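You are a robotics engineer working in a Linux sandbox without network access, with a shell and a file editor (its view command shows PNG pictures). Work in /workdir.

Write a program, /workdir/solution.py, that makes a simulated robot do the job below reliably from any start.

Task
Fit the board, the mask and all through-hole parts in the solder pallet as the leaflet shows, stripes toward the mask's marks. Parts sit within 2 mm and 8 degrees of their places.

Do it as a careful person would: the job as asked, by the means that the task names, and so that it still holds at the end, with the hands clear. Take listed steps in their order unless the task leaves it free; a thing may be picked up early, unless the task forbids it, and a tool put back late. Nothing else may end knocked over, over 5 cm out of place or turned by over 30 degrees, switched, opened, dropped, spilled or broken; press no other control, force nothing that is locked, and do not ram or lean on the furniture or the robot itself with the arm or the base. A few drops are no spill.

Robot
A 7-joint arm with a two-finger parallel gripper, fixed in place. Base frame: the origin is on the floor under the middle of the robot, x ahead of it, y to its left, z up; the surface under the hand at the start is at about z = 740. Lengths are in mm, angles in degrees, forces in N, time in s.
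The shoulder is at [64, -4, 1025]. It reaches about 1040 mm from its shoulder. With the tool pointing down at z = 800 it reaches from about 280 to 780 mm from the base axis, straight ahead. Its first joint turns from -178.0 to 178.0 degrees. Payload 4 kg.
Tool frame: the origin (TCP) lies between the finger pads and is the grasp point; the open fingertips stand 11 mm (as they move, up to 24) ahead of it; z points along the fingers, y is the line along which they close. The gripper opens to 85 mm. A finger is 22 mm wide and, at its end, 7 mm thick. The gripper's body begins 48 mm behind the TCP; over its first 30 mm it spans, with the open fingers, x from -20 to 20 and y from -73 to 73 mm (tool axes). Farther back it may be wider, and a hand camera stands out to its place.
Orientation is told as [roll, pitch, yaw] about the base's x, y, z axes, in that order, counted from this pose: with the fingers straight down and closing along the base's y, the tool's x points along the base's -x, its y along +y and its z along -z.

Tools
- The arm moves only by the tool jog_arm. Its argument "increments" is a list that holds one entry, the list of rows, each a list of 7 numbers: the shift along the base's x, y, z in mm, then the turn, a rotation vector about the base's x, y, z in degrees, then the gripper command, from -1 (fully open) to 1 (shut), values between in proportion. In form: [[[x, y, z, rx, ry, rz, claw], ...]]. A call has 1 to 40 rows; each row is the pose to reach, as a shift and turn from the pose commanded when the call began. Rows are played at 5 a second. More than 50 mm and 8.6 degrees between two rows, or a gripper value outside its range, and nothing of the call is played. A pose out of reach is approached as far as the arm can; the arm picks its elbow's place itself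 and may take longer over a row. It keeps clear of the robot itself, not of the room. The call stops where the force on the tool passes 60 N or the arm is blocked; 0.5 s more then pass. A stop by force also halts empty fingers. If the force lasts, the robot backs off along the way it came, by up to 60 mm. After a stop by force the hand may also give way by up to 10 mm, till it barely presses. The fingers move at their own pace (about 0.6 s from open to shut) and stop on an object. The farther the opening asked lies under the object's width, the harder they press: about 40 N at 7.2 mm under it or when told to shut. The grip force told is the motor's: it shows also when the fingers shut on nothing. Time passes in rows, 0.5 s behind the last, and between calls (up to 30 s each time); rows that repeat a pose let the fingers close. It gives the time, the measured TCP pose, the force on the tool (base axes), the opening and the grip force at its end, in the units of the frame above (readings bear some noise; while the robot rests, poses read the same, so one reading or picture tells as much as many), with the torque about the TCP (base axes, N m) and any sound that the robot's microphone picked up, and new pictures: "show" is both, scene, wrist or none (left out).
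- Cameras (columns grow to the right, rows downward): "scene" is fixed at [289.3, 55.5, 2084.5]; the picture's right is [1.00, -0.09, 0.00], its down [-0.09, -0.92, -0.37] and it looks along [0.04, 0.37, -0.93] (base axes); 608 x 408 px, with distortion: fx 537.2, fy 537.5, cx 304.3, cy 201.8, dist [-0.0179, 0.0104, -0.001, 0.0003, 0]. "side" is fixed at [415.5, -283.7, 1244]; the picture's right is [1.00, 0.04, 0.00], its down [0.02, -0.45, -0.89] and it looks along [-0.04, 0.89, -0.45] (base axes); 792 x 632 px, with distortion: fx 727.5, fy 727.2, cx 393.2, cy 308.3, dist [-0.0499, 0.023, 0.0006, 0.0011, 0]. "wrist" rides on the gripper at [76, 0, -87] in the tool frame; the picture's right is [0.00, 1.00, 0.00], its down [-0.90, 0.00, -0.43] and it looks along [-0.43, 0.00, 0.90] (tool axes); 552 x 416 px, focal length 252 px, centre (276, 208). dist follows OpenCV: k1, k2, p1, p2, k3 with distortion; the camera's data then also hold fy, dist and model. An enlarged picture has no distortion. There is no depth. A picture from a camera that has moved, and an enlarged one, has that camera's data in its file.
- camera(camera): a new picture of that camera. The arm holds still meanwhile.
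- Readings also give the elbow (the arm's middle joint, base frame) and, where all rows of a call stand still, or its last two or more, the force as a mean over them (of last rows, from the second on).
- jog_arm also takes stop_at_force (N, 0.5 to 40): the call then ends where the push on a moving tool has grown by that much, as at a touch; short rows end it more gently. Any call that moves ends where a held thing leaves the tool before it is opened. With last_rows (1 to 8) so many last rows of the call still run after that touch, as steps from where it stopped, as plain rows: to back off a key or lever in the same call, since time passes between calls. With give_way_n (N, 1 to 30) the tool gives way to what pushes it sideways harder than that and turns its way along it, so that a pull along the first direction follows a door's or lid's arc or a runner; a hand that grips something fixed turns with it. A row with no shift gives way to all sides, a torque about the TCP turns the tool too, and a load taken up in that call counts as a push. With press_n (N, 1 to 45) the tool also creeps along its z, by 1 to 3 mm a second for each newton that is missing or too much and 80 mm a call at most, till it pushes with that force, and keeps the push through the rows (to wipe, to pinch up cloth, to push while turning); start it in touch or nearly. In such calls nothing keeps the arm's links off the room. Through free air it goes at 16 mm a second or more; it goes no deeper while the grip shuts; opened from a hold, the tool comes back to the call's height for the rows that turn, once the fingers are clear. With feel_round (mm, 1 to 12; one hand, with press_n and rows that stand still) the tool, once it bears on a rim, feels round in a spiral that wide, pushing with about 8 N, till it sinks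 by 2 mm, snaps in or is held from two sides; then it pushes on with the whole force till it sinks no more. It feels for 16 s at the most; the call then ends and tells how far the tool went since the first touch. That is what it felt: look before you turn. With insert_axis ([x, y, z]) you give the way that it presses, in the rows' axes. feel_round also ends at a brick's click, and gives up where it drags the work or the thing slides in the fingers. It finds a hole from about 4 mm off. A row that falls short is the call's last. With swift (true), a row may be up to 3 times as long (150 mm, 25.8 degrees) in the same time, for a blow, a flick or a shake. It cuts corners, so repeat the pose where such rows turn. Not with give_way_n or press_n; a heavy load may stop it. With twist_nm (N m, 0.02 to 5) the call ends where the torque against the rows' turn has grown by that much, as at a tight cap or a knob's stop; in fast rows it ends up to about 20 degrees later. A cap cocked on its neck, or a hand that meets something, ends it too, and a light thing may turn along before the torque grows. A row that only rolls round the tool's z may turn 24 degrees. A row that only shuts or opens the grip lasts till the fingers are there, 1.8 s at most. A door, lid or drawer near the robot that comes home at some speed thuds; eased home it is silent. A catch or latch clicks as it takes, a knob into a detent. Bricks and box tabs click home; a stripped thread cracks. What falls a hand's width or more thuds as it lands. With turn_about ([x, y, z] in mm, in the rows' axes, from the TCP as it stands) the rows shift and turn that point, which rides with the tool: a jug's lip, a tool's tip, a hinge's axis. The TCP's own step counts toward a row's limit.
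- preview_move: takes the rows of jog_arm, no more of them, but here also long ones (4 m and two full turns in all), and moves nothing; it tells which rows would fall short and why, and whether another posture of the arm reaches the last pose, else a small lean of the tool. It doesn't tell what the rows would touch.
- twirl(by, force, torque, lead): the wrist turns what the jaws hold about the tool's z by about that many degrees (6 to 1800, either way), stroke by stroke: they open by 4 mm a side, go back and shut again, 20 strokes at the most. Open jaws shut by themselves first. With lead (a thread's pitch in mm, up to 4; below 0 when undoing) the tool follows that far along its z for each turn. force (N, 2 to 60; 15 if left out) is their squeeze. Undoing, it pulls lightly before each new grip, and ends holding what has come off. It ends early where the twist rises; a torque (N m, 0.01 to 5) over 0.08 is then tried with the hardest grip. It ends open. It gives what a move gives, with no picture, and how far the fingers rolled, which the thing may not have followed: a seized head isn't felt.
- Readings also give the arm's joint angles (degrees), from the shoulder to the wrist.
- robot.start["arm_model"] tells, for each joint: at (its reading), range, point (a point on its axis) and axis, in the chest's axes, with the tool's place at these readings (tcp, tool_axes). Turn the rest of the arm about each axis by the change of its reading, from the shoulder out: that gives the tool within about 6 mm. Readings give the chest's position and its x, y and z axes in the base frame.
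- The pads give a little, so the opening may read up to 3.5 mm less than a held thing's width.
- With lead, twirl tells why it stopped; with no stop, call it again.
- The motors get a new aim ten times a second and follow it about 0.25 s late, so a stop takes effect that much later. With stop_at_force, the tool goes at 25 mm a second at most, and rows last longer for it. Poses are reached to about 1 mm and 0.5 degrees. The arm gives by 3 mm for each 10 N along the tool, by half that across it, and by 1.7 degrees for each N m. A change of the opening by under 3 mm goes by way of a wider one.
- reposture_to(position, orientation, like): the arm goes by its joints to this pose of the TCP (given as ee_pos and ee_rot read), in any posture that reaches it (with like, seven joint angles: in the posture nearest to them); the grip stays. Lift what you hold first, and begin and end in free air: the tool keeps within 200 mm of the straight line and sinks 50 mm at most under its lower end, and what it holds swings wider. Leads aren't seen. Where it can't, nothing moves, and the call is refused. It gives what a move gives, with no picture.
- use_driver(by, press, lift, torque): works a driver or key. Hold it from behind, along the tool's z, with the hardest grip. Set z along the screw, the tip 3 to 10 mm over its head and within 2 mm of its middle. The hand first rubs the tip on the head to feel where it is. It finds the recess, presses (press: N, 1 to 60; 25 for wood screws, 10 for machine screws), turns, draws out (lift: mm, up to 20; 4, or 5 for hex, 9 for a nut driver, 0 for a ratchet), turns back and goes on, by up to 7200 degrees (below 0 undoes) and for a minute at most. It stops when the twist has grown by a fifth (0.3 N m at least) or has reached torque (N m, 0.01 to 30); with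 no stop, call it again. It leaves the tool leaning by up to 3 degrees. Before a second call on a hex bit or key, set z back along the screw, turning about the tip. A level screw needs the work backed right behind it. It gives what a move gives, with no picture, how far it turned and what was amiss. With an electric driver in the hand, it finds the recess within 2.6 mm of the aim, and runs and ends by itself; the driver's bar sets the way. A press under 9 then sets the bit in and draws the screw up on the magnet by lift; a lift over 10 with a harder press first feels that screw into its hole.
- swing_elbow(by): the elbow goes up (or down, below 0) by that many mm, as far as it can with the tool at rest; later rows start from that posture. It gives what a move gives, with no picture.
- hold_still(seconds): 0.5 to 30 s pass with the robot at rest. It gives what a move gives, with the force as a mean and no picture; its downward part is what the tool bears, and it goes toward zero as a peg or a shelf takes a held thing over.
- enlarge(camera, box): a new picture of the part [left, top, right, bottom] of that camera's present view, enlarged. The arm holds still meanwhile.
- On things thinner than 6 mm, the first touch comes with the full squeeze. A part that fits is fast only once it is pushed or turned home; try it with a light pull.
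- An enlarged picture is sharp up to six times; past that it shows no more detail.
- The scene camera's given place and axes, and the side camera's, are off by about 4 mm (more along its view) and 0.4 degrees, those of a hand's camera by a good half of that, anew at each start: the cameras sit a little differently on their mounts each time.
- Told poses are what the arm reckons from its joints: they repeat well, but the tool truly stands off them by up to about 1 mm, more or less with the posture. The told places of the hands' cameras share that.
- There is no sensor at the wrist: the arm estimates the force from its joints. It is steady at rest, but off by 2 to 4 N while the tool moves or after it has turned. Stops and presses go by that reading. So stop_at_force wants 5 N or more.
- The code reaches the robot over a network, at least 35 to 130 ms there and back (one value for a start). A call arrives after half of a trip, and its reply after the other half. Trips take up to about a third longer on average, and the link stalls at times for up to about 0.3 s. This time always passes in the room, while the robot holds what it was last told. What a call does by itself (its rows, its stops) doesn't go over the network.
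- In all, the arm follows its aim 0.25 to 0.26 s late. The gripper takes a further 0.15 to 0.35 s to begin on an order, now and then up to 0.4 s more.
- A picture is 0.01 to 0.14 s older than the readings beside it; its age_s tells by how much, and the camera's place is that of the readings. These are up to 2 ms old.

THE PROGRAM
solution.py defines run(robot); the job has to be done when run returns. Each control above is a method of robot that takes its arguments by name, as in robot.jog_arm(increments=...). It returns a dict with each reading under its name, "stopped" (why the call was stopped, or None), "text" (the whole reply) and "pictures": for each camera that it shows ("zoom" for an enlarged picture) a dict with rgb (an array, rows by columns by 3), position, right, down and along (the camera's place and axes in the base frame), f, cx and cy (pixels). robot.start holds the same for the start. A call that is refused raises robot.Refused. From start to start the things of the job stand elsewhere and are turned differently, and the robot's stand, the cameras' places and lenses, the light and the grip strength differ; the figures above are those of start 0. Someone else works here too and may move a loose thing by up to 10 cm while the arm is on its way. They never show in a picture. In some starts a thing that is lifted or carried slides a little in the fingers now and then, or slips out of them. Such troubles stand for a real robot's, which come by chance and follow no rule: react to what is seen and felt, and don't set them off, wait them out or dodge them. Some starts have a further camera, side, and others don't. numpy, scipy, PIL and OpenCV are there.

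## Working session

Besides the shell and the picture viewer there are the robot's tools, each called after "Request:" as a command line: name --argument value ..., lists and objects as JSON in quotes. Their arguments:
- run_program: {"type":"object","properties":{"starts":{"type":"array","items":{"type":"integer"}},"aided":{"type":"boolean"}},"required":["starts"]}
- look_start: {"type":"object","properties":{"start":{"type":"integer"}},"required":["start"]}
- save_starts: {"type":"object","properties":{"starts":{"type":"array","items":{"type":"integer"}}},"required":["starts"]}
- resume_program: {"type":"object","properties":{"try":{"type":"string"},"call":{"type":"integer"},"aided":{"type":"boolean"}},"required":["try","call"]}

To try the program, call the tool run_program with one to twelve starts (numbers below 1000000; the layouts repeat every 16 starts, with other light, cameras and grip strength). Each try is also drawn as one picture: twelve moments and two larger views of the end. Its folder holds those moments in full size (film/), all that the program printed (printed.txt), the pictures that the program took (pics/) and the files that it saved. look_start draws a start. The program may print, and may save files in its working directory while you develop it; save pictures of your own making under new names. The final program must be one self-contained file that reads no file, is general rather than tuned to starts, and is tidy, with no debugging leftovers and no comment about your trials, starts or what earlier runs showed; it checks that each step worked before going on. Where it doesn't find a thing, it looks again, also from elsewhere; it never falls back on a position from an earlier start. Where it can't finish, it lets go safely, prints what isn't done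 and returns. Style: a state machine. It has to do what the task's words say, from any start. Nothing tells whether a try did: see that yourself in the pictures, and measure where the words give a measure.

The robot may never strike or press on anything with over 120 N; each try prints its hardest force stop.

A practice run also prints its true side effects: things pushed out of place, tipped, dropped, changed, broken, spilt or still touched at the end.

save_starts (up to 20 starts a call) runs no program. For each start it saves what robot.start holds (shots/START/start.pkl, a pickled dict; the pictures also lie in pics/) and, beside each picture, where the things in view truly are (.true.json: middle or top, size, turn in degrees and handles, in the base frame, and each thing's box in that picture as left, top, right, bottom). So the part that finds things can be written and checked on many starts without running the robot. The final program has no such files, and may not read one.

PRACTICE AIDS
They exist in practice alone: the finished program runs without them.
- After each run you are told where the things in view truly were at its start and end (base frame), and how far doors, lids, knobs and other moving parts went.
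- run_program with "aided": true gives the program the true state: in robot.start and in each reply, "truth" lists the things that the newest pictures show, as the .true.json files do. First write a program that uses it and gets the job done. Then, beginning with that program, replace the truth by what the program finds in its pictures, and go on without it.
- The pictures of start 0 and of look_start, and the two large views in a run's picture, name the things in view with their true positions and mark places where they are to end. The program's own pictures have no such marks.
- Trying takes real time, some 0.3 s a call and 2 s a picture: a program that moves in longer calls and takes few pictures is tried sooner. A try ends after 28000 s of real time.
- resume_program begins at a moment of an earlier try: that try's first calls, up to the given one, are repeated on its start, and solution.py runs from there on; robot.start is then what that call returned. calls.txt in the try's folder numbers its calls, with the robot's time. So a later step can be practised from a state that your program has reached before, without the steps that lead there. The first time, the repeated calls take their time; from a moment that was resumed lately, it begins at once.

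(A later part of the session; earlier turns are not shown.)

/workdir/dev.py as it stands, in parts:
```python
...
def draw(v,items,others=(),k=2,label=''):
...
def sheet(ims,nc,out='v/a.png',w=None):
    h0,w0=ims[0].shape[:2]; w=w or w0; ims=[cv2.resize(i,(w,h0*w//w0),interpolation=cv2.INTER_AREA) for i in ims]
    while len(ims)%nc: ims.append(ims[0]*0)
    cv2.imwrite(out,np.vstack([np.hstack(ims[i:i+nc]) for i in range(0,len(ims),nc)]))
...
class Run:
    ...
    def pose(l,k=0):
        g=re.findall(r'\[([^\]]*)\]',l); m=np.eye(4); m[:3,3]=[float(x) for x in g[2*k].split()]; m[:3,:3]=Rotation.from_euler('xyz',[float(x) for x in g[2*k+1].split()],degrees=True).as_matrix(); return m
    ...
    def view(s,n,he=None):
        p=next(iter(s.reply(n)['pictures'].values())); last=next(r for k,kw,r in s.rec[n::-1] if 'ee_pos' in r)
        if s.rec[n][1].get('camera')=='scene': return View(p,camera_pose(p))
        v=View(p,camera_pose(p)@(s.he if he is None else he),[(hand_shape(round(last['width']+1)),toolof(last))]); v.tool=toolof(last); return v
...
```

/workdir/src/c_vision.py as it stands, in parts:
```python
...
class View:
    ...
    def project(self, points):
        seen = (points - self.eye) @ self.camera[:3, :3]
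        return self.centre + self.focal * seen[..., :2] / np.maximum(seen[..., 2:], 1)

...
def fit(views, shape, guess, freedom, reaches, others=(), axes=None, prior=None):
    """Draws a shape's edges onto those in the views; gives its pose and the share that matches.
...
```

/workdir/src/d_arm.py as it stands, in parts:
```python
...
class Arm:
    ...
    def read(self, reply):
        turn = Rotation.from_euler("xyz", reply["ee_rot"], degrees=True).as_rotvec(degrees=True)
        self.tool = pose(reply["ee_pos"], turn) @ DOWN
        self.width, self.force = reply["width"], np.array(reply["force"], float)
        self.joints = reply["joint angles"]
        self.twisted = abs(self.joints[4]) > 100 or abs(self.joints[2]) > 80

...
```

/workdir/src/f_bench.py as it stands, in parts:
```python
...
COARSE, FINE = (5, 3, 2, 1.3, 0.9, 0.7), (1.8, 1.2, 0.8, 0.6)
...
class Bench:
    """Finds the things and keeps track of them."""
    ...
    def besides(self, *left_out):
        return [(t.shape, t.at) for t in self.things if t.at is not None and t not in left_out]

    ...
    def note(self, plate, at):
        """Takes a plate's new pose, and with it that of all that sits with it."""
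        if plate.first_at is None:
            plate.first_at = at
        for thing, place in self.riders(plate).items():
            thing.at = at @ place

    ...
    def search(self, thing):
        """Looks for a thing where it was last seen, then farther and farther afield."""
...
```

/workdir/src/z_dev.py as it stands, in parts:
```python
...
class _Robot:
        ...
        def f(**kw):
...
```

```bash
cd /workdir && for s in 40613 40706; do f=runs/030_start$s/log.txt; awk '/== VERIFY 8/{p=1} p&&/== LOCATE/{exit} p' $f | grep -v "jog\|stripe" | tr -s ' ' | cut -c1-170; grep "find_pose\|identify" $f | tr -s ' ' | cut -c1-130 | grep find_pose | head -14; done; echo; for f in runs/030_start*/log.txt; do awk '/== VERIFY 8/{p=1} p&&/fit ring/{print FILENAME, $0; exit}' $f | tr -s ' ' | cut -c10-190; done
```

```text
193 == VERIFY 8 ring choke t 321.9
194 fit mask = ([307.18 583.65 751.78] [ 0. -0. -44.79], 0.87) d [0.06 0.14 0.03] [ 0. -0. 0.02] 
195 fit mask = ([307.17 583.58 751.78] [ 0. 0. -44.8], 0.90) d [ 0.04 -0.06 0.03] [ 0. 0. -0.01] 
195 track_pallet = True 
196 fit ring choke = ([256.04 645.64 751.69] [ 0.01 -0.03 -44.62], 0.80) d [-0.01 0. -0.08] [ 0.01 -0.03 0.19] 
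196 fit ring choke = ([256.02 645.64 751.91] [ -0.07 0. -44.15], 0.81) d [-0.02 -0.01 -3.67] [-0.07 0. 0.66] 
196 fit ring choke = ([256. 645.68 783.87] [179.98 -0.15 -43.87], 0.35) d [-0.07 -0.01 1.41] [-0.02 0.15 -0.94] 
196 sits ring choke = True 
196 == CHOOSE 8 ring choke t 321.9
196 == APPROACH 9 film capacitor t 321.9
196 choose_grip film capacitor = (Grip [ 0. -0.41 35.84] [ 0. 10. -90.] 26 38, Berth 0.00 [229.95 625.04 751.78] [ 0. 0. -44.8], -0.36) 
198 fit film capacitor = ([669.7 382.66 749.3 ] [ 0. 0. -24.23], 1.00) d [ 1.45 -0.43 -0. ] [0. 0. 0.01] 
198 fit film capacitor = ([669.7 382.66 749.3 ] [ 0. 0. -24.22], 1.00) d [-0.13 0.17 -0. ] [0. 0. 0.01] 
198 confirm film capacitor = True 
198 == GRASP 9 film capacitor t 327.2
200 fit film capacitor = ([669.87 382.47 749.31] [ 0.01 -0.01 -24.48], 1.00) d [ 0.23 -0.11 0. ] [ 0.01 -0.01 -0.25] 
200 fit film capacitor = ([669.87 382.47 749.31] [ 0.01 -0.01 -24.48], 1.00) d [ 0.24 -0.11 0. ] [ 0.01 -0.01 -0.25] 
200 confirm film capacitor = True 
201 == CARRY 9 film capacitor t 332.0
204 == ALIGN 9 film capacitor t 341.3
206 fit film capacitor = ([231.02 624.55 799.45] [ -0.18 -0.07 -44.75], 0.96) d [ 0.9 0.02 -4.16] [ 0.01 0.03 -0.04] 
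206 fit film capacitor = ([231.01 624.55 799.43] [ -0.18 -0.07 -44.76], 0.96) d [ 0.9 0.01 -2.18] [ 0.01 0.03 -0.04] 
206 fit film capacitor = ([231. 624.56 799.41] [ -0.18 -0.07 -44.75], 0.96) d [ 0.89 0. -0.2 ] [ 0.01 0.02 -0.04] 
206 fit film capacitor = ([231.01 624.55 799.39] [ -0.18 -0.07 -44.76], 0.96) d [ 0.9 -0. 1.78] [ 0.01 0.02 -0.04] 
206 fit film capacitor = ([230.81 624.75 795.26] [ -0.19 -0.11 -44.75], 0.61) d [ 0.62 0. -0.34] [ 0. -0.01 -0.03] 
206 fit film capacitor = ([230.82 624.74 789.73] [ -0.19 -0.09 -44.72], 0.56) d [ 0.62 0.01 -3.87] [ 0. 0.01 -0.01] 
206 fit film capacitor = ([230.82 624.74 789.71] [ -0.19 -0.09 -44.73], 0.55) d [ 0.63 0.01 -1.89] [ 0. 0.01 -0.01] 
206 fit film capacitor = ([230.83 624.73 789.69] [ -0.19 -0.09 -44.73], 0.56) d [ 0.64 -0. 0.08] [ 0. 0.01 -0.01] 
206 in_hand film capacitor = [231.01 624.55 799.61] [ -0.18 -0.07 -44.76] slid [0. 0.91 0. ] [0.02 0.01 0.04] 
206 fit mask = ([307.01 583.87 751.87] [ -0. -0. -44.8], 0.85) d [-0.31 0.09 0.09] [-0. -0. 0.] 
207 fit mask = ([306.98 583.86 751.87] [ 0. -0. -44.81], 0.89) d [-0.02 -0.03 0.09] [ 0. -0. -0.01] 
207 track_pallet = True 
207 choose_berth = Berth 0.00 [229.77 625.32 751.87] [ 0. 0. -44.81] 
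207 == INSERT 9 film capacitor t 341.3
210 height_left = 0.44 
210 == RELEASE 9 film capacitor t 348.7
213 == VERIFY 9 film capacitor t 353.9
214 fit mask = ([307.11 583.82 751.89] [ 0. 0. -44.82], 0.86) d [0.12 0.06 0.02] [ 0. 0. -0.01] 
215 fit mask = ([307.11 583.84 751.86] [ 0. 0. -44.82], 0.88) d [-0.02 0.02 -0.01] [0. 0. 0.01] 
215 track_pallet = True 
216 fit film capacitor = ([229.87 625.33 751.89] [ 0.01 -0.13 -44.77], 0.70) d [-0.04 -0.01 0.03] [ 0.01 -0.13 0.05] 
216 fit film capacitor = ([229.87 625.35 754.76] [ -0.02 -0.13 -43.45], 0.74) d [-0.04 -0. -0.9 ] [-0.02 -0.13 1.36] 
216 fit film capacitor = ([229.84 625.36 772.88] [180. -0.11 -44.77], 0.49) d [-0.07 0.01 -0.02] [-0. 0.11 -0.05] 
216 sits film capacitor = True 
216 == CHOOSE 9 film capacitor t 353.9
216 == APPROACH 10 film capacitor t 353.9
216 choose_grip film capacitor = (Grip [ 0. -2.09 34.44] [ 0. 5. -90.] 26 38, Berth 0.00 [259.7 595.71 751.86] [ 0. 0. -44.82], -0.37) 
218 fit film capacitor = ([652.32 344.17 749.31] [ 0.01 0. -24.34], 1.00) d [ 1.4 -0.66 -0. ] [ 0.01 0. -0.1 ] 
218 fit film capacitor = ([652.32 344.17 749.31] [ 0.01 0. -24.35], 1.00) d [-0.18 -0.06 -0. ] [ 0.01 0. -0.11] 
218 confirm film capacitor = True 
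218 == GRASP 10 film capacitor t 359.4
220 fit film capacitor = ([652.52 344.47 749.31] [ 0.01 -0.01 -24.31], 1.00) d [0.06 0.36 0.01] [ 0.01 -0.01 0.03] 
220 fit film capacitor = ([652.53 344.47 749.31] [ 0.01 -0.01 -24.31], 1.00) d [ 0.24 -0.01 0.01] [ 0.01 -0.01 0.03] 
220 confirm film capacitor = True 
221 == CARRY 10 film capacitor t 364.4
224 == ALIGN 10 film capacitor t 373.2
226 fit film capacitor = ([259.56 595.5 801.93] [ -0.09 -0.01 -44.83], 0.65) d [-0.02 0. -2.28] [-0. -0.01 -0.03] 
226 fit film capacitor = ([259.57 595.5 801.92] [ -0.09 -0.01 -44.83], 0.66) d [-0.02 0. -0.29] [ 0. -0.01 -0.03] 
226 fit film capacitor = ([259.54 595.53 800.13] [ -0.08 -0. -44.79], 0.79) d [-0.06 0. -0.08] [ 0.01 -0. 0.01] 
226 fit film capacitor = ([259.69 595.38 800.12] [ -0.08 -0.03 -44.79], 0.85) d [ 0.16 -0. 1.91] [ 0.01 -0.03 0.01] 
226 fit film capacitor = ([259.95 595.12 800.1 ] [ -0.08 0.01 -44.79], 0.81) d [ 0.52 -0. 3.89] [0.01 0.01 0.01] 
226 fit film capacitor = ([259.95 595.12 790.43] [ -0.08 -0. -44.83], 0.56) d [ 0.52 0.01 -3.78] [ 0. -0. -0.03] 
226 fit film capacitor = ([259.95 595.12 790.4 ] [ -0.09 -0. -44.83], 0.57) d [ 0.52 0. -1.81] [ 0. -0. -0.03] 
226 fit film capacitor = ([259.95 595.12 790.35] [ -0.09 -0. -44.83], 0.56) d [ 0.52 -0. 0.15] [ 0. -0. -0.03] 
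226 in_hand film capacitor = [259.69 595.38 800.21] [ -0.08 -0.03 -44.79] slid [0. 0.16 0. ] [-0.03 0.01 -0.01] 
226 fit mask = ([306.97 583.78 751.9 ] [ 0. -0. -44.82], 0.92) d [-0.06 -0.14 0.04] [ 0. -0. -0.] 
227 fit mask = ([306.97 583.79 751.87] [ 0. 0. -44.83], 0.93) d [-0.01 0.01 0.01] [ 0. 0. -0.] 
227 track_pallet = True 
227 choose_berth = Berth 0.00 [259.56 595.67 751.87] [ 0. 0. -44.83] 
227 == INSERT 10 film capacitor t 373.2
230 height_left = 0.14 
230 == RELEASE 10 film capacitor t 380.4
233 == VERIFY 10 film capacitor t 385.3
234 fit mask = ([307.04 583.7 751.91] [ 0. 0. -44.81], 0.89) d [ 0.12 -0.01 0.04] [0. 0. 0.02] 
235 fit mask = ([307.06 583.65 751.89] [ 0. 0. -44.8], 0.91) d [ 0.04 -0.03 0.02] [0. 0. 0.01] 
235 track_pallet = True 
236 fit film capacitor = ([259.63 595.52 752.48] [ -0.03 -0.09 -44.73], 1.00) d [-0.01 0.01 0.59] [-0.03 -0.09 0.08] 
236 fit film capacitor = ([259.64 595.52 755.63] [ 0.01 0.01 -44.18], 0.87) d [-0.01 0.01 -0.07] [0.01 0.01 0.63] 
236 fit film capacitor = ([259.62 595.55 773.48] [179.96 -0.09 -44.72], 0.64) d [-0.04 -0.02 -0.58] [-0.04 0.09 -0.08] 
236 sits film capacitor = True 
236 == CHOOSE 10 film capacitor t 385.3
236 == APPROACH 11 relay t 385.3
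236 choose_grip relay = (Grip [ 0. 0. 35.51] [ 0. 0. 180.] 15 27, Berth 0.00 [289.44 565.91 751.89] [ 0. 0. -44.8], -0.42) 1.3s
238 fit relay = ([506.36 410.99 749.29] [ -0. -0. -24.22], 0.99) d [ 0.88 0.35 -0.01] [-0. -0. 0.01] 
238 fit relay = ([506.36 410.99 749.29] [ -0. -0. -24.24], 1.00) d [ 0.15 0.02 -0.01] [-0. -0. -0.01] 
238 confirm relay = True 
238 == GRASP 11 relay t 391.3
240 fit relay = ([506.39 410.73 749.27] [ -0. -0. -24.3], 1.00) d [ 0.14 -0.22 -0.02] [-0. -0. -0.06] 
240 fit relay = ([506.4 410.75 749.27] [ 0. -0.01 -24.12], 1.00) d [-0.02 0.16 -0.02] [ 0. -0. 0.12] 
240 confirm relay = True 
241 == CARRY 11 relay t 396.1
243 == ALIGN 11 relay t 402.3
245 fit relay = ([289.36 566.07 804.06] [ -0.06 -0.11 -44.86], 0.55) d [0. 0.16 0.59] [-0.06 -0. -0.26] 
245 fit relay = ([289.31 566.01 799.22] [ -0.04 -0.11 -44.64], 0.90) d [-0. 0.08 -2.25] [-0.04 -0. -0.04] 
245 fit relay = ([289.3 566.01 799.21] [ -0.03 -0.11 -44.64], 0.90) d [-0. 0.08 -0.26] [-0.03 -0. -0.04] 
245 fit relay = ([289.3 566.01 799.21] [ -0.04 -0.11 -44.64], 0.90) d [0. 0.08 1.74] [-0.04 -0. -0.04] 
245 fit relay = ([289.28 565.99 794.31] [ 0.02 -0.1 -44.53], 0.70) d [-0. 0.05 -1.17] [0.02 0. 0.07] 
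245 fit relay = ([289.28 565.99 794.29] [ 0.01 -0.1 -44.53], 0.70) d [0. 0.05 0.82] [0.02 0. 0.07] 
245 fit relay = ([289.28 565.99 794.28] [ 0.01 -0.1 -44.53], 0.71) d [0. 0.04 2.81] [0.01 0. 0.07] 
245 fit relay = ([289.28 565.98 789.28] [ 0. -0.11 -44.57], 0.60) d [-0. 0.04 -0.19] [ 0. -0. 0.03] 
245 in_hand relay = [289.3 566.01 799.47] [ -0.03 -0.11 -44.64] slid [-0. -0.09 -0. ] [-0.04 0. 0.04] 
245 fit mask = ([306.85 583.75 751.9 ] [ -0. -0. -44.79], 0.90) d [-0.22 -0.08 0. ] [-0. -0. 0.01] 
246 fit mask = ([306.89 583.77 751.82] [ -0. -0. -44.8], 0.93) d [ 0.01 0.04 -0.07] [-0. -0. -0.] 
246 track_pallet = True 
246 choose_berth = Berth 0.00 [289.28 566.03 751.82] [ 0. 0. -44.8] 
246 == INSERT 11 relay t 402.3
249 height_left = 0.45 
249 == RELEASE 11 relay t 409.8
252 == VERIFY 11 relay t 414.6
253 fit mask = ([306.75 583.7 751.84] [ -0. -0. -44.8], 0.96) d [-0.05 -0.15 0.02] [-0. -0. -0.01] 
254 fit mask = ([306.78 583.71 751.8 ] [ 0. -0. -44.8], 0.97) d [ 0.02 0.03 -0.02] [ 0. -0. 0.] 
254 track_pallet = True 
255 fit relay = ([289.15 565.96 752.33] [ 0.18 -0.06 -44.15], 0.99) d [-0. -0.01 0.53] [ 0.18 -0.06 0.65] 
255 fit relay = ([289.15 565.96 755.54] [ 0.13 0. -46.25], 0.71) d [-0. -0.02 -0.07] [ 0.13 0. -1.45] 
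255 fit relay = ([289.1 565.91 773.04] [-179.8 -0.01 -45.61], 0.77) d [-0. 0.09 0.76] [0.2 0.01 0.81] 
255 sits relay = True 
255 == CHOOSE 11 relay t 414.6
255 == APPROACH 12 relay t 414.6
255 choose_grip relay = (Grip [ 0. 0. 33.8] [ 0. 0. -90.] 29 41, Berth 0.00 [348.77 506.78 751.8 ] [ 0. 0. -44.8], -0.24) 
258 fit relay = ([556.1 388.35 749.29] [ -0.01 0. -24.3 ], 1.00) d [ 1.53 0.13 -0.02] [-0.01 0. -0.06] 
258 fit relay = ([556.11 388.35 749.29] [ -0.01 0. -24.29], 1.00) d [-0.09 -0.16 -0.02] [-0.01 0. -0.06] 
258 confirm relay = True 
258 == GRASP 12 relay t 421.8
260 fit relay = ([555.88 388.29 749.26] [ -0.01 -0. -24.29], 1.00) d [-0.17 -0.15 -0.02] [-0. -0. 0.01] 
260 fit relay = ([555.88 388.29 749.26] [ -0.01 -0. -24.31], 1.00) d [-0.17 -0.15 -0.02] [-0. -0. -0.01] 
260 confirm relay = True 
261 == CARRY 12 relay t 426.5
263 == ALIGN 12 relay t 432.4
265 fit relay = ([348.95 506.57 804.28] [ 0.09 0.03 -44.66], 0.48) d [0.27 0. 0.21] [0. 0.03 0.04] 
265 fit relay = ([349.17 506.36 799.95] [ 0.09 0.01 -44.67], 0.96) d [ 0.58 -0.01 -2.11] [-0.01 0.01 0.03] 
265 fit relay = ([349.17 506.36 799.95] [ 0.09 0.01 -44.68], 0.97) d [ 0.58 -0. -0.11] [-0.01 0.01 0.02] 
265 fit relay = ([349.17 506.36 799.95] [ 0.09 0.01 -44.68], 0.97) d [0.58 0. 1.88] [-0.01 0.01 0.02] 
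265 fit relay = ([348.92 506.61 796.64] [ 0.09 -0.04 -44.73], 0.49) d [0.22 0. 0.57] [ 0. -0.04 -0.03] 
265 fit relay = ([348.49 507.03 791.43] [ 0.09 -0. -44.69], 0.36) d [-0.38 -0. -2.63] [ 0. -0. 0.01] 
265 fit relay = ([349.19 506.34 791.38] [ 0.09 0.02 -44.64], 0.45) d [ 0.6 -0. -0.68] [-0. 0.02 0.06] 
265 fit relay = ([349.19 506.34 791.37] [ 0.09 0.02 -44.64], 0.45) d [0.59 0. 1.31] [-0. 0.02 0.06] 
265 in_hand relay = [349.17 506.36 800.06] [ 0.09 0.01 -44.68] slid [-0. 0.58 -0. ] [ 0.01 -0.01 -0.02] 
265 fit mask = ([307. 583.19 751.83] [ 0. 0. -44.84], 0.94) d [ 0.52 -0.22 0.03] [ 0. 0. -0.04] 
266 fit mask = ([307.02 583.18 751.79] [ 0. -0. -44.81], 0.95) d [ 0.03 0.01 -0.01] [ 0. -0. 0.02] 
266 track_pallet = True 
266 choose_berth = Berth 0.00 [348.99 506.24 751.79] [ 0. 0. -44.81] 
266 == INSERT 12 relay t 432.4
269 height_left = 0.47 
269 == RELEASE 12 relay t 439.6
272 == VERIFY 12 relay t 444.8
273 fit mask = ([306.83 583.56 751.77] [ 0. -0. -44.82], 0.95) d [-0.4 0.13 -0.02] [ 0. -0. -0.] 
274 fit mask = ([306.86 583.58 751.73] [ 0. -0. -44.82], 0.94) d [ 0. 0.03 -0.06] [ 0. -0. -0.] 
274 track_pallet = True 
275 fit relay = ([348.81 506.64 751.8 ] [ 0. -0.31 -44.44], 0.99) d [-0.01 0. 0.07] [ 0. -0.31 0.38] 
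275 fit relay = ([348.81 506.64 751.84] [ -0.01 -0.3 -44.45], 0.99) d [-0.01 0. -3.69] [-0.01 -0.3 0.37] 
275 fit relay = ([348.77 506.68 773.72] [-180. -0.14 -44.87], 0.74) d [-0.07 -0. 0.01] [0. 0.14 0.06] 
275 sits relay = True 
275 == CHOOSE 12 relay t 444.8
275 == APPROACH 13 relay t 444.8
275 choose_grip relay = (Grip [ 0. 0. 34.51] [ 0. 0. 180.] 15 27, Berth 0.00 [319.03 536.24 751.73] [ 0. 0. -44.82], -0.42) 0.8s
277 fit relay = ([604.94 366.16 749.29] [ -0. -0. -24.24], 1.00) d [ 1.17 -0.06 -0.02] [-0. -0. -0.] 
277 fit relay = ([604.94 366.16 749.29] [ -0. -0. -24.26], 1.00) d [ 0.28 -0.03 -0.02] [-0. -0. -0.02] 
277 confirm relay = True 
277 == GRASP 13 relay t 450.2
279 fit relay = ([605. 366.09 749.28] [ 0. -0.01 -24.02], 1.00) d [ 0.08 -0.04 -0.01] [ 0.01 -0. 0.22] 
279 fit relay = ([604.99 366.11 749.28] [ 0.01 -0.01 -23.92], 0.99) d [ 0.07 -0.02 -0.01] [ 0.01 -0. 0.32] 
279 confirm relay = True 
280 == CARRY 13 relay t 455.0
283 == ALIGN 13 relay t 462.4
285 fit relay = ([319.15 536.58 804.74] [ -0.18 -0.01 -44.93], 0.55) d [-0. 0.07 0.76] [-0.08 -0. -0.23] 
285 fit relay = ([319.03 536.46 800.14] [ -0.1 -0. -44.62], 0.85) d [-0. -0.09 -1.84] [0. 0. 0.08] 
285 fit relay = ([318.97 536.4 800.13] [ -0.05 -0. -44.48], 0.91) d [-0. -0.18 0.15] [0.05 0. 0.22] 
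285 fit relay = ([318.97 536.4 800.12] [ -0.05 -0. -44.48], 0.90) d [-0. -0.18 2.14] [0.05 0. 0.22] 
285 fit relay = ([318.98 536.41 795.16] [ -0.06 -0. -44.53], 0.70) d [-0. -0.16 -0.82] [ 0.04 -0. 0.17] 
285 fit relay = ([318.98 536.41 795.13] [ -0.06 -0.01 -44.52], 0.66) d [-0. -0.16 1.15] [ 0.04 -0. 0.18] 
285 fit relay = ([319.06 536.49 792.21] [ -0.08 -0.01 -44.74], 0.60) d [-0. -0.05 0.23] [ 0.02 -0. -0.04] 
285 fit relay = ([319.09 536.52 789.89] [ -0.11 -0.01 -44.81], 0.63) d [ 0. 0. -0.09] [-0.01 -0. -0.11] 
285 in_hand relay = [318.97 536.4 799.98] [ -0.05 -0. -44.48] slid [-0. 0.19 0. ] [ 0.05 -0. -0.22] 
285 fit mask = ([306.8 583.77 751.73] [ -0. -0. -44.77], 0.91) d [-0.18 0.1 0. ] [-0. -0. 0.05] 
286 fit mask = ([306.83 583.77 751.68] [ -0. 0. -44.79], 0.95) d [ 0.02 0.02 -0.05] [-0. 0. -0.02] 
286 track_pallet = True 
286 choose_berth = Berth 0.00 [319.03 536.44 751.68] [ 0. 0. -44.79] 
286 == INSERT 13 relay t 462.4
289 height_left = 0.40 
289 == RELEASE 13 relay t 469.7
292 == VERIFY 13 relay t 474.7
293 fit mask = ([306.72 583.76 751.67] [ -0. -0. -44.78], 0.94) d [-0.06 -0.09 -0.01] [-0. -0. 0.] 
294 fit mask = ([306.79 583.73 751.61] [ -0. 0. -44.79], 0.96) d [ 0.07 0.03 -0.07] [-0. 0. -0.] 
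294 track_pallet = True 
295 fit relay = ([319.02 536.43 752.26] [ -0.22 -0.04 -45.37], 1.00) d [0. 0.04 0.65] [-0.22 -0.04 -0.58] 
295 fit relay = ([319. 536.42 753.39] [ -0.29 0.02 -45.1 ], 0.88) d [-0.01 0.03 -2.02] [-0.29 0.02 -0.31] 
295 fit relay = ([319.01 536.43 773.02] [179.95 -0.02 -45.06], 0.77) d [-0.01 -0.04 0.59] [-0.05 0.02 0.27] 
295 sits relay = True 
295 == CHOOSE 13 relay t 474.7
295 == APPROACH 14 screw terminal t 474.7
295 choose_grip screw terminal = (Grip [ 0. 0. 34.21] [ 0. 0. -90.] 23 35, Berth 0.00 [235.42 571.44 751.61] [ 0. 0. -44.79], -0.28) 
298 fit screw terminal = ([490.02 374.29 749.3 ] [ -0.01 0. -24.29], 0.98) d [ 1.05 0.18 -0.01] [-0.01 0. -0.06] 
298 fit screw terminal = ([490.02 374.29 749.3 ] [ -0.01 0. -24.29], 0.98) d [-0.21 0.05 -0.01] [-0.01 0. -0.05] 
298 confirm screw terminal = True 
298 == GRASP 14 screw terminal t 481.9
300 fit screw terminal = ([490.38 374.56 749.29] [ -0.01 -0. -24.39], 0.95) d [ 0.22 0.4 -0. ] [-0. -0. -0.1] 
< truncated lines 197-590 >
....88], 0.95) d [-0.32 -0.25 0.06] [-0. 0. 0.03] 
304 fit mask = ([347.92 633.3 751.33] [ -0. 0. -33.86], 0.94) d [0.03 0.04 0.05] [-0. 0. 0.01] 
304 track_pallet = True 
304 choose_berth = Berth 0.00 [280.17 607.72 751.33] [ 0. 0. -33.86] 
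304 == INSERT 14 screw terminal t 484.5
307 height_left = 0.89 
307 == RELEASE 14 screw terminal t 491.8
310 == VERIFY 14 screw terminal t 496.8
311 fit mask = ([348. 633.44 751.35] [ -0. 0. -33.81], 0.97) d [-0.01 0.15 0.01] [-0. 0. 0.06] 
312 fit mask = ([348.01 633.46 751.32] [ -0. 0. -33.81], 0.94) d [-0. 0.02 -0.02] [-0. 0. -0.01] 
312 track_pallet = True 
313 fit screw terminal = ([280.27 607.83 751.86] [ 0.08 -0.07 -33.75], 0.96) d [-0.02 0.02 0.54] [ 0.08 -0.07 0.06] 
313 fit screw terminal = ([280.26 607.82 755.79] [ 0.03 0.04 -33.67], 0.78) d [-0.02 0. 0.68] [0.03 0.04 0.14] 
313 fit screw terminal = ([280.25 607.83 771.86] [-179.99 -0.07 -33.7 ], 0.59) d [-0.04 -0. -0.55] [ 0.01 0.07 -0.11] 
313 sits screw terminal = True 
313 == CHOOSE 14 screw terminal t 496.8
313 == APPROACH 15 screw terminal t 496.8
313 choose_grip screw terminal = (Grip [ 0. 0. 34.21] [ 0. 0. -90.] 23 35, Berth 0.00 [315.18 584.43 751.32] [ 0. 0. -33.81], -0.27) 
315 fit screw terminal = ([486.76 382.04 749.12] [ -0.01 -0. -48.31], 0.98) d [ 1.34 0.26 -0.01] [-0.01 -0. 0.13] 
315 fit screw terminal = ([486.76 382.04 749.12] [ -0.01 -0. -48.31], 0.98) d [ 0.21 0.19 -0.01] [-0.01 -0. 0.13] 
315 confirm screw terminal = True 
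315 == GRASP 15 screw terminal t 500.9
317 fit screw terminal = ([486.61 382.25 749.12] [ -0.01 -0. -48.37], 0.97) d [-0.26 0.03 -0. ] [-0. -0. -0.06] 
317 fit screw terminal = ([486.61 382.25 749.12] [ -0.01 -0. -48.38], 0.97) d [ 0.04 -0.24 -0. ] [-0. -0. -0.07] 
317 confirm screw terminal = True 
318 == CARRY 15 screw terminal t 505.6
320 == ALIGN 15 screw terminal t 511.8
322 fit screw terminal = ([315.83 583.97 802.62] [ 0.09 -0.08 -34.13], 0.39) d [ 0.56 -0. -1.3 ] [-0. 0.02 0.07] 
322 fit screw terminal = ([315.55 584.16 799.62] [ 0.08 -0.05 -34.05], 0.81) d [ 0.22 -0. -2.3 ] [-0.01 0.05 0.15] 
322 fit screw terminal = ([315.55 584.16 799.62] [ 0.08 -0.05 -34.05], 0.81) d [ 0.22 -0. -0.3 ] [-0. 0.05 0.15] 
322 fit screw terminal = ([315.01 584.53 799.62] [ 0.08 -0.06 -34.05], 0.84) d [-0.42 0. 1.7 ] [-0.01 0.04 0.15] 
322 fit screw terminal = ([315.05 584.5 796.32] [ 0.09 -0.07 -34.1 ], 0.66) d [-0.38 0. 0.4 ] [0. 0.03 0.1 ] 
322 fit screw terminal = ([315.03 584.52 793.29] [ 0.09 -0.08 -34.1 ], 0.48) d [-0.41 -0. -0.63] [0. 0.02 0.1 ] 
322 fit screw terminal = ([315.05 584.5 790.2 ] [ 0.08 -0.09 -34.15], 0.49) d [-0.38 -0. -1.72] [-0. 0.01 0.05] 
322 fit screw terminal = ([315.06 584.49 790.2 ] [ 0.08 -0.09 -34.14], 0.50) d [-0.37 -0. 0.28] [-0. 0.01 0.06] 
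322 in_hand screw terminal = [315.01 584.53 799.92] [ 0.08 -0.06 -34.05] slid [-0. -0.42 -0. ] [ 0.04 -0.01 -0.15] 
322 fit mask = ([347.98 633.29 751.37] [ -0. 0. -33.82], 0.94) d [ 0.07 -0.15 0.05] [-0. 0. -0.01] 
323 fit mask = ([348. 633.34 751.34] [ -0. 0. -33.81], 0.93) d [-0.01 0.05 0.02] [-0. 0. 0.01] 
323 track_pallet = True 
323 choose_berth = Berth 0.00 [315.16 584.32 751.34] [ 0. 0. -33.81] 
323 == INSERT 15 screw terminal t 511.8
326 height_left = 0.68 
326 == RELEASE 15 screw terminal t 518.9
329 == VERIFY 15 screw terminal t 524.1
330 fit mask = ([348.09 633.55 751.38] [ -0. 0. -33.84], 0.98) d [-0.04 0.23 0.05] [-0. 0. -0.03] 
331 fit mask = ([348.12 633.52 751.35] [ -0. 0. -33.83], 0.96) d [ 0.04 -0.02 0.01] [-0. 0. 0.01] 
331 track_pallet = True 
332 fit screw terminal = ([315.29 584.5 750.93] [ 0.09 0.22 -34.16], 0.95) d [ 0.02 0.01 -0.42] [ 0.09 0.22 -0.33] 
332 fit screw terminal = ([315.27 584.49 755.73] [ -0.02 0.07 -34.05], 0.73) d [ 0.01 -0.01 0.58] [-0.02 0.07 -0.23] 
332 fit screw terminal = ([315.32 584.46 770.94] [-179.97 0.13 -34.18], 0.60) d [0.06 0.02 0.41] [ 0.03 -0.13 0.35] 
332 sits screw terminal = True 
332 == CHOOSE 15 screw terminal t 524.1
332 == APPROACH 16 screw terminal t 524.1
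332 choose_grip screw terminal = (Grip [ 0. 0. 34.21] [ 0. 0. -90.] 23 35, Berth 0.00 [350.16 561.12 751.35] [ 0. 0. -33.83], -0.27) 
334 fit screw terminal = ([522.63 341.75 749.12] [ -0.01 -0. -48.55], 0.98) d [ 1.28 0.36 -0.01] [-0.01 -0. -0.11] 
334 fit screw terminal = ([522.63 341.74 749.12] [ -0.01 -0. -48.55], 0.97) d [ 0.16 0.3 -0.01] [-0.01 -0. -0.11] 
334 confirm screw terminal = True 
334 == GRASP 16 screw terminal t 528.2
336 fit screw terminal = ([522.73 341.83 749.12] [ -0.01 -0. -48.41], 0.98) d [ 0. 0.13 -0. ] [-0. -0. 0.14] 
336 fit screw terminal = ([522.73 341.83 749.12] [ -0.01 -0. -48.41], 0.98) d [ 0. 0.13 -0. ] [-0. -0. 0.14] 
336 confirm screw terminal = True 
337 == CARRY 16 screw terminal t 532.9
339 == ALIGN 16 screw terminal t 539.1
341 fit screw terminal = ([349.33 561.12 801.72] [ 0.18 0.21 -33.93], 0.49) d [-0.59 -0.01 -1.51] [-0. 0.01 0.07] 
341 fit screw terminal = ([349.58 560.96 798.62] [ 0.19 0.21 -33.89], 0.93) d [-0.29 -0.01 -2.61] [0. 0.01 0.11] 
341 fit screw terminal = ([349.62 560.93 798.61] [ 0.19 0.23 -33.88], 0.93) d [-0.24 -0. -0.61] [0. 0.03 0.12] 
341 fit screw terminal = ([349.68 560.89 798.61] [ 0.19 0.25 -33.88], 0.88) d [-0.18 0.01 1.39] [0. 0.05 0.12] 
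341 fit screw terminal = ([349.69 560.89 795.42] [ 0.19 0.23 -33.87], 0.64) d [-0.17 0. 0.2 ] [0. 0.03 0.13] 
341 fit screw terminal = ([349.66 560.91 792.34] [ 0.19 0.22 -33.93], 0.51) d [-0.2 -0. -0.88] [0. 0.02 0.07] 
341 fit screw terminal = ([349.63 560.92 791.12] [ 0.19 0.21 -33.94], 0.48) d [-0.24 -0. -0.1 ] [-0. 0.01 0.06] 
341 fit screw terminal = ([349.64 560.91 789.3 ] [ 0.18 0.21 -33.96], 0.58) d [-0.22 -0. 0.08] [-0. 0.01 0.04] 
341 in_hand screw terminal = [349.62 560.93 799.22] [ 0.19 0.23 -33.88] slid [ 0. -0.24 0. ] [ 0.03 0. -0.12] 
341 fit mask = ([348.28 633.5 751.38] [ -0. 0. -33.85], 0.95) d [0.14 0.08 0.04] [-0. 0. -0.02] 
342 fit mask = ([348.3 633.5 751.34] [ -0. 0. -33.84], 0.94) d [ 0.01 0. -0.01] [-0. 0. 0.01] 
342 track_pallet = True 
342 choose_berth = Berth 0.00 [350.32 561.11 751.34] [ 0. 0. -33.84] 
342 == INSERT 16 screw terminal t 539.1
345 height_left = 0.97 
345 == RELEASE 16 screw terminal t 546.4
348 == VERIFY 16 screw terminal t 551.4
349 fit mask = ([348.05 633.18 751.39] [ -0. 0. -33.86], 1.00) d [-0.02 -0.4 0.05] [-0. 0. -0.02] 
350 fit mask = ([348.07 633.17 751.37] [ -0. 0. -33.86], 0.95) d [0.02 0.01 0.03] [-0. 0. 0.] 
350 track_pallet = True 
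351 fit screw terminal = ([350.12 560.76 752.14] [ 0.07 0.23 -34.3 ], 0.96) d [0.04 0.01 0.77] [ 0.07 0.23 -0.44] 
351 fit screw terminal = ([350.11 560.76 755.91] [ 0.04 0. -34.15], 0.74) d [0.04 0. 0.74] [ 0.04 0. -0.29] 
351 fit screw terminal = ([350.17 560.72 772.18] [-179.98 0.19 -34.74], 0.58) d [ 0.11 0. -0.81] [ 0.02 -0.19 0.88] 
351 sits screw terminal = True 
351 == CHOOSE 16 screw terminal t 551.4
351 == INSPECT None t 551.4
353 fit mask = ([347.86 633.3 751.38] [ -0. 0. -33.89], 0.98) d [-0.25 -0.01 0.01] [-0. 0. -0.03] 
354 fit mask = ([347.88 633.29 751.32] [ -0.01 0. -33.89], 0.97) d [ 0.03 -0. -0.05] [-0.01 0. -0.01] 
354 track_pallet = True 
357 fit mask = ([348.12 633.36 751.41] [ -0. 0. -33.87], 0.96) d [0.16 0.2 0.09] [-0. 0. 0.02] 
358 fit mask = ([348.12 633.33 751.43] [ -0. 0.01 -33.87], 0.97) d [ 0.02 -0.03 0.11] [-0. 0.01 0. ] 
358 track_pallet = True 
359 fit transformer = ([310.09 716.71 751.76] [ 0.3 0.39 -33.6 ], 0.95) d [-0.05 0.03 0.33] [0.3 0.39 0.27] 
359 fit transformer = ([310.09 716.71 751.78] [ 0.3 0.4 -33.62], 0.95) d [-0.05 0.02 -3.45] [0.3 0.4 0.26] 
359 fit transformer = ([310.23 716.54 781.86] [-179.95 0.4 -33.42], 0.74) d [ 0.16 0.04 -0.43] [ 0.05 -0.4 -0.45] 
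359 sits transformer = True 
359 fit large capacitor = ([356.58 685.47 752.39] [ -0.27 0.25 -34.28], 0.91) d [-0.04 -0. 0.96] [-0.27 0.25 -0.4 ] 
359 fit large capacitor = ([356.58 685.47 752.44] [ -0.25 0.24 -34.28], 0.91) d [-0.04 0. -2.79] [-0.25 0.24 -0.4 ] 
359 fit large capacitor = ([356.72 685.5 788.75] [179.84 0.1 -34.21], 0.77) d [ 0.06 -0.1 -1.32] [-0.16 -0.1 0.33] 
359 sits large capacitor = True 
359 fit large capacitor = ([394.83 659.75 752.04] [ -0.36 -0.4 -33.31], 0.91) d [ 0.05 -0.03 0.61] [-0.36 -0.4 0.57] 
359 fit large capacitor = ([394.83 659.76 752.08] [ -0.34 -0.39 -33.32], 0.91) d [ 0.05 -0.03 -3.15] [-0.34 -0.39 0.56] 
359 fit large capacitor = ([394.77 659.96 788.91] [179.83 -0.19 -33.08], 0.73) d [-0.12 -0.1 -1.48] [-0.17 0.19 -0.8 ] 
359 sits large capacitor = True 
359 fit large capacitor = ([433.04 634.13 751.53] [ -0.22 -0.36 -33.51], 0.88) d [ 0.05 -0.01 0.1 ] [-0.22 -0.36 0.36] 
359 fit large capacitor = ([433.04 634.13 751.55] [ -0.22 -0.37 -33.5 ], 0.87) d [ 0.05 -0.01 -3.68] [-0.22 -0.37 0.37] 
359 fit large capacitor = ([433.01 634.29 787.45] [179.83 -0.1 -33.6 ], 0.64) d [-0.06 -0.11 -0.02] [-0.17 0.1 -0.27] 
359 sits large capacitor = True 
359 fit purple capacitor = ([397.41 609.87 752.12] [ -0.33 -0.01 -33.74], 0.87) d [-0. -0.01 0.69] [-0.33 -0.01 0.13] 
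359 fit purple capacitor = ([397.41 609.87 752.21] [ -0.32 -0.04 -33.74], 0.87) d [ 0. -0.01 -3.02] [-0.32 -0.04 0.13] 
359 fit purple capacitor = ([397.43 609.9 780.23] [179.96 -0.01 -33.67], 0.79) d [-0.01 -0.03 -0.8 ] [-0.04 0.01 -0.2 ] 
359 sits purple capacitor = True 
359 fit purple capacitor = ([425.64 590.91 752.27] [ -0.21 0.1 -33.87], 0.88) d [-0. -0.01 0.84] [-0.21 0.1 0.01] 
359 fit purple capacitor = ([425.65 590.92 755.18] [ -0.02 -0.07 -33.8 ], 0.64) d [ 0. -0. -0.05] [-0.02 -0.07 0.07] 
359 fit purple capacitor = ([425.68 590.93 780.5 ] [179.94 0.06 -33.51], 0.79) d [ 0.03 -0.03 -1.07] [-0.06 -0.06 -0.36] 
359 sits purple capacitor = True 
359 fit ring choke = ([286.18 684.62 754.13] [ 0.09 0.04 -33.87], 0.82) d [-0.02 0.06 2.7 ] [0.09 0.04 0.01] 
359 fit ring choke = ([286.18 684.61 754.27] [ 0.08 0.01 -33.84], 0.81) d [-0.01 0.05 -0.96] [0.08 0.01 0.03] 
359 fit ring choke = ([286.13 684.58 785.28] [-179.97 -0.08 -34.7 ], 0.32) d [-0.04 0. -0.35] [0.03 0.08 0.83] 
367 fit ring choke = ([286.17 684.55 752.94] [ -0.09 -0.03 -32.39], 0.69) d [ 0.02 -0.01 1.51] [-0.09 -0.03 1.49] 
367 fit ring choke = ([286.15 684.58 754.05] [ -0.14 0.08 -33.79], 0.75) d [-0.03 0.01 -1.18] [-0.14 0.08 0.08] 
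367 fit ring choke = ([286.15 684.7 785.57] [179.77 -0.18 -31.56], 0.32) d [-0.09 -0.1 -0.64] [-0.23 0.18 -2.31] 
367 sits ring choke = False 
367 fit film capacitor = ([264.46 659.42 752.48] [ -0.25 -0.02 -33.33], 1.00) d [-0.01 0.03 1.05] [-0.25 -0.02 0.54] 
367 fit film capacitor = ([264.46 659.42 755.99] [ -0.05 0.02 -33.37], 0.77) d [-0. 0.02 0.76] [-0.05 0.02 0.5 ] 
367 fit film capacitor = ([264.51 659.5 773.48] [179.73 -0.01 -33.41], 0.64) d [-0.01 -0.13 -1.05] [-0.27 0.01 -0.46] 
367 sits film capacitor = True 
367 fit film capacitor = ([299.33 636.01 751.87] [ -0.3 0.02 -33.72], 1.00) d [-0. 0.03 0.44] [-0.3 0.02 0.16] 
367 fit film capacitor = ([299.34 636.01 752. ] [ -0.31 0.02 -33.73], 1.00) d [ 0. 0.03 -3.23] [-0.31 0.02 0.14] 
367 fit film capacitor = ([299.41 636.1 772.9 ] [179.68 0.02 -33.74], 0.62) d [ 0. -0.15 -0.47] [-0.32 -0.02 -0.13] 
367 sits film capacitor = True 
367 fit relay = ([334.19 612.58 751.72] [ -0.06 -0.15 -34.46], 0.82) d [0. 0.01 0.29] [-0.06 -0.15 -0.58] 
367 fit relay = ([334.2 612.58 751.79] [ -0.06 -0.15 -34.46], 0.81) d [ 0. 0. -3.44] [-0.06 -0.15 -0.59] 
367 fit relay = ([334.19 612.56 773.8 ] [-179.98 0.01 -32.77], 0.55) d [ 0. 0.01 -0.37] [ 0.02 -0.01 -1.1 ] 
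367 sits relay = True 
367 fit relay = ([403.93 565.76 751.42] [ -0.11 0.33 -33.14], 0.79) d [-0.01 -0. -0.01] [-0.11 0.33 0.74] 
367 fit relay = ([403.92 565.74 756.78] [ 0.18 0.05 -33.33], 0.62) d [-0. -0.02 1.55] [0.18 0.05 0.54] 
367 fit relay = ([403.96 565.74 773.26] [-180. 0.06 -32.66], 0.59) d [ 0.03 -0.01 0.17] [ 0. -0.06 -1.22] 
367 sits relay = True 
367 fit relay = ([369.06 589.16 751.05] [ -0.09 -0.24 -33.33], 0.77) d [ 0. -0. -0.38] [-0.09 -0.24 0.55] 
367 fit relay = ([369.08 589.15 755.44] [ 0.15 0.24 -32.94], 0.66) d [ 0.02 -0. 0.21] [0.15 0.24 0.93] 
367 fit relay = ([369.08 589.16 772.95] [179.99 0.03 -32.87], 0.58) d [ 0.02 -0. 0.48] [-0.01 -0.03 -1.01] 
367 sits relay = True 
367 fit screw terminal = ([280.35 607.74 751.99] [ 0.2 -0.08 -33.85], 0.87) d [-0. -0.02 0.56] [ 0.2 -0.08 0.02] 
367 fit screw terminal = ([280.36 607.73 752.13] [ 0.18 -0.06 -33.92], 0.86) d [ 0. -0.02 -3.1 ] [ 0.18 -0.06 -0.05] 
367 fit screw terminal = ([280.33 607.7 772.08] [-179.86 -0.02 -33.4 ], 0.62) d [-0.01 0.07 -0.64] [ 0.14 0.02 -0.47] 
367 sits screw terminal = True 
367 fit screw terminal = ([315.24 584.35 749.93] [ -0.11 -0.06 -34.26], 0.69) d [-0.01 0. -1.5 ] [-0.11 -0.06 -0.39] 
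367 fit screw terminal = ([315.23 584.35 750.21] [ -0.17 -0.1 -34.4 ], 0.71) d [-0.01 0. -5.02] [-0.17 -0.1 -0.53] 
367 fit screw terminal = ([315.21 584.36 770.63] [-180. -0.06 -35.53], 0.42) d [-0.03 0. 0.8 ] [0. 0.06 1.66] 
367 sits screw terminal = True 
367 fit screw terminal = ([350.1 560.92 751.74] [ 0.13 0.1 -33.51], 0.81) d [-0. -0.02 0.31] [0.13 0.1 0.36] 
367 fit screw terminal = ([350.1 560.92 751.91] [ 0.08 0.08 -33.56], 0.83) d [ 0. -0.01 -3.32] [0.08 0.08 0.31] 
367 fit screw terminal = ([350.13 560.9 771.61] [-179.96 0.09 -33.74], 0.64) d [ 0.03 0.02 -0.18] [ 0.04 -0.09 -0.13] 
367 sits screw terminal = True 
367 == CHOOSE None t 569.7
375 find_pose ring choke = ([286.1 685.19 752.27] [ 0.98 -1.23 -33.88], 0.84, 0.34) 33.3s

start40001/log.txt 199 fit ring choke = ([311.46 714.92 753.56] [ 0.02 0.02 -50.13], 0.81) d [-0.01 0.01 1.68] [ 0.02 0.02 -0.54] 
start40104/log.txt 197 fit ring choke = ([273.69 667.98 752.14] [ -0.03 0.02 -39.91], 0.76) d [-0.02 -0. 0.12] [-0.03 0.02 -0.24] 
start40207/log.txt 298 fit ring choke = ([279.86 687.78 752.21] [ -0.08 -0.04 -37.22], 0.75) d [ 0.04 -0.03 0.68] [-0.08 -0.04 -0.81] 
start40296/log.txt 194 fit ring choke = ([272.73 668.16 752.7 ] [ -0.05 0.08 -39.23], 0.78) d [-0.03 -0.02 0.64] [-0.05 0.08 0.44] 
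start40411/log.txt 197 fit ring choke = ([273.06 675.03 751.61] [ -0.07 0.1 -55.74], 0.64) d [-0.04 -0.02 -0.09] [-0.07 0.1 0.02] 
start40508/log.txt 191 fit ring choke = ([269.05 685.81 752.99] [ -0.08 -0.05 -52.27], 0.75) d [ 0. -0.03 0.89] [-0.08 -0.05 -0.38] 
start40613/log.txt 196 fit ring choke = ([256.04 645.64 751.69] [ 0.01 -0.03 -44.62], 0.80) d [-0.01 0. -0.08] [ 0.01 -0.03 0.19] 
start40706/log.txt 194 fit ring choke = ([286.17 684.56 751.32] [ -0.03 0.08 -33.39], 0.78) d [-0.06 -0.01 -0.11] [-0.03 0.08 0.44] 
start40810/log.txt 235 fit ring choke = ([244.56 657.83 752.21] [ -0.05 0.03 -45.21], 0.77) d [-0.04 -0.02 0.51] [-0.05 0.03 0.2 ] 
start40912/log.txt 195 fit ring choke = ([293.06 671.06 752.08] [ -0.04 -0.08 -46.81], 0.76) d [ 0.05 -0.01 0.24] [-0.04 -0.08 0.07] 
start41022/log.txt 194 fit ring choke = ([260.44 644.48 751.73] [ 0. -0.01 -44.39], 0.85) d [-0.02 0.01 -0.11] [ 0. -0.01 0.02] 
start41135/log.txt 357 fit ring choke = ([279.46 688.71 751.7 ] [ 0.01 0.01 -36.12], 0.80) d [-0.01 0.02 -0.3 ] [ 0.01 0.01 -0.02] 
```

```bash
cd /workdir && cat > t36.py <<'E'
from dev import *
out=[]
for d in [d for d in sorted(glob.glob('runs/0[123]*')) if os.path.exists(d+'/rec.pkl')][-45:]:
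    m=re.search(r'(\d+)_start(\d+)',d)
    try: r=Run(f'{int(m[1])}.{m[2]}')
    except Exception: continue
    i=[k for k,l in enumerate(r.log) if '== INSPECT' in l]
    if not i or 'All is fitted' not in open(d+'/printed.txt').read(): continue
    L=r.log[i[0]:]; k=next((k for k,l in enumerate(L) if 'fit transformer' in l),None)
    if k is None: continue
    n=int(L[k].split()[0]); M=r.pose([l for l in L[:k] if 'fit mask' in l][-1])
    if r.rec[n-4][0]!='enlarge': continue
    out.append((f'{int(m[1])}.{m[2]}',[n-4,n],M))
pickle.dump(out,open('/tmp/insp.pkl','wb'))
ims=[]; zs=[]
for name,ns,M in out:
    r=Run(name); b=Bench(None)
    for t in b.things: t.fitted=t is not b.tray
    b.note(b.mask,M); c=b.parts[6]; vs=[r.view(n) for n in ns]
    at,sh=fit(vs,c.shape,c.at,(0.1,0.1,3,.5,.5,3),FINE,b.besides(c)); zs.append(round(float((at-c.at)[2,3]),1))
    if name in('30.40613','30.40706','30.40001'):
        for v in vs:
            u,w=(v.project(c.middle)*5).astype(int); f=lambda im: cv2.copyMakeBorder(im,250,250,250,250,0)[w:w+500,u:u+500]
            ims.append(f(draw(v,[(c.shape,c.at)],b.besides(c),5)))
print(zs); sheet(ims,3,w=480)
E
python3 t36.py; grep "find_pose" runs/030_start40613/log.txt | tr -s ' ' | cut -c1-110 | sed -n '1,3p;$p'
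```

```text
[2.7, 0.8, 2.8, 1.3, 0.2, 0.5, 2.2, 0.7, 1.1, 0.6, 1.2, 1.6, 1.4, 0.6, 0.8, -0.3, 0.7, 0.6, 2.1, 0.6, -0.6, 1.6, 0.8, -0.4, 0.0, 0.9, 2.2, 2.7, 1.6, 1.7, 2.2, 2.5]
380 find_pose ring choke = ([255.53 646.14 752.55] [ 0.64 0.55 135.38], 0.77, 0.21) 33.9s
398 find_pose ring choke = ([255.52 646.13 752.25] [ -0.35 0.8 -45.2 ], 0.77, 0.22) 33.2s
424 find_pose ring choke = ([255.88 646.02 752.44] [ 0.07 0.28 -45.24], 0.76, 0.22) 31.3s
578 find_pose ring choke = ([255.46 646.29 752.28] [ -0.38 0.98 -44.72], 0.81, 0.25) 27.4s
```

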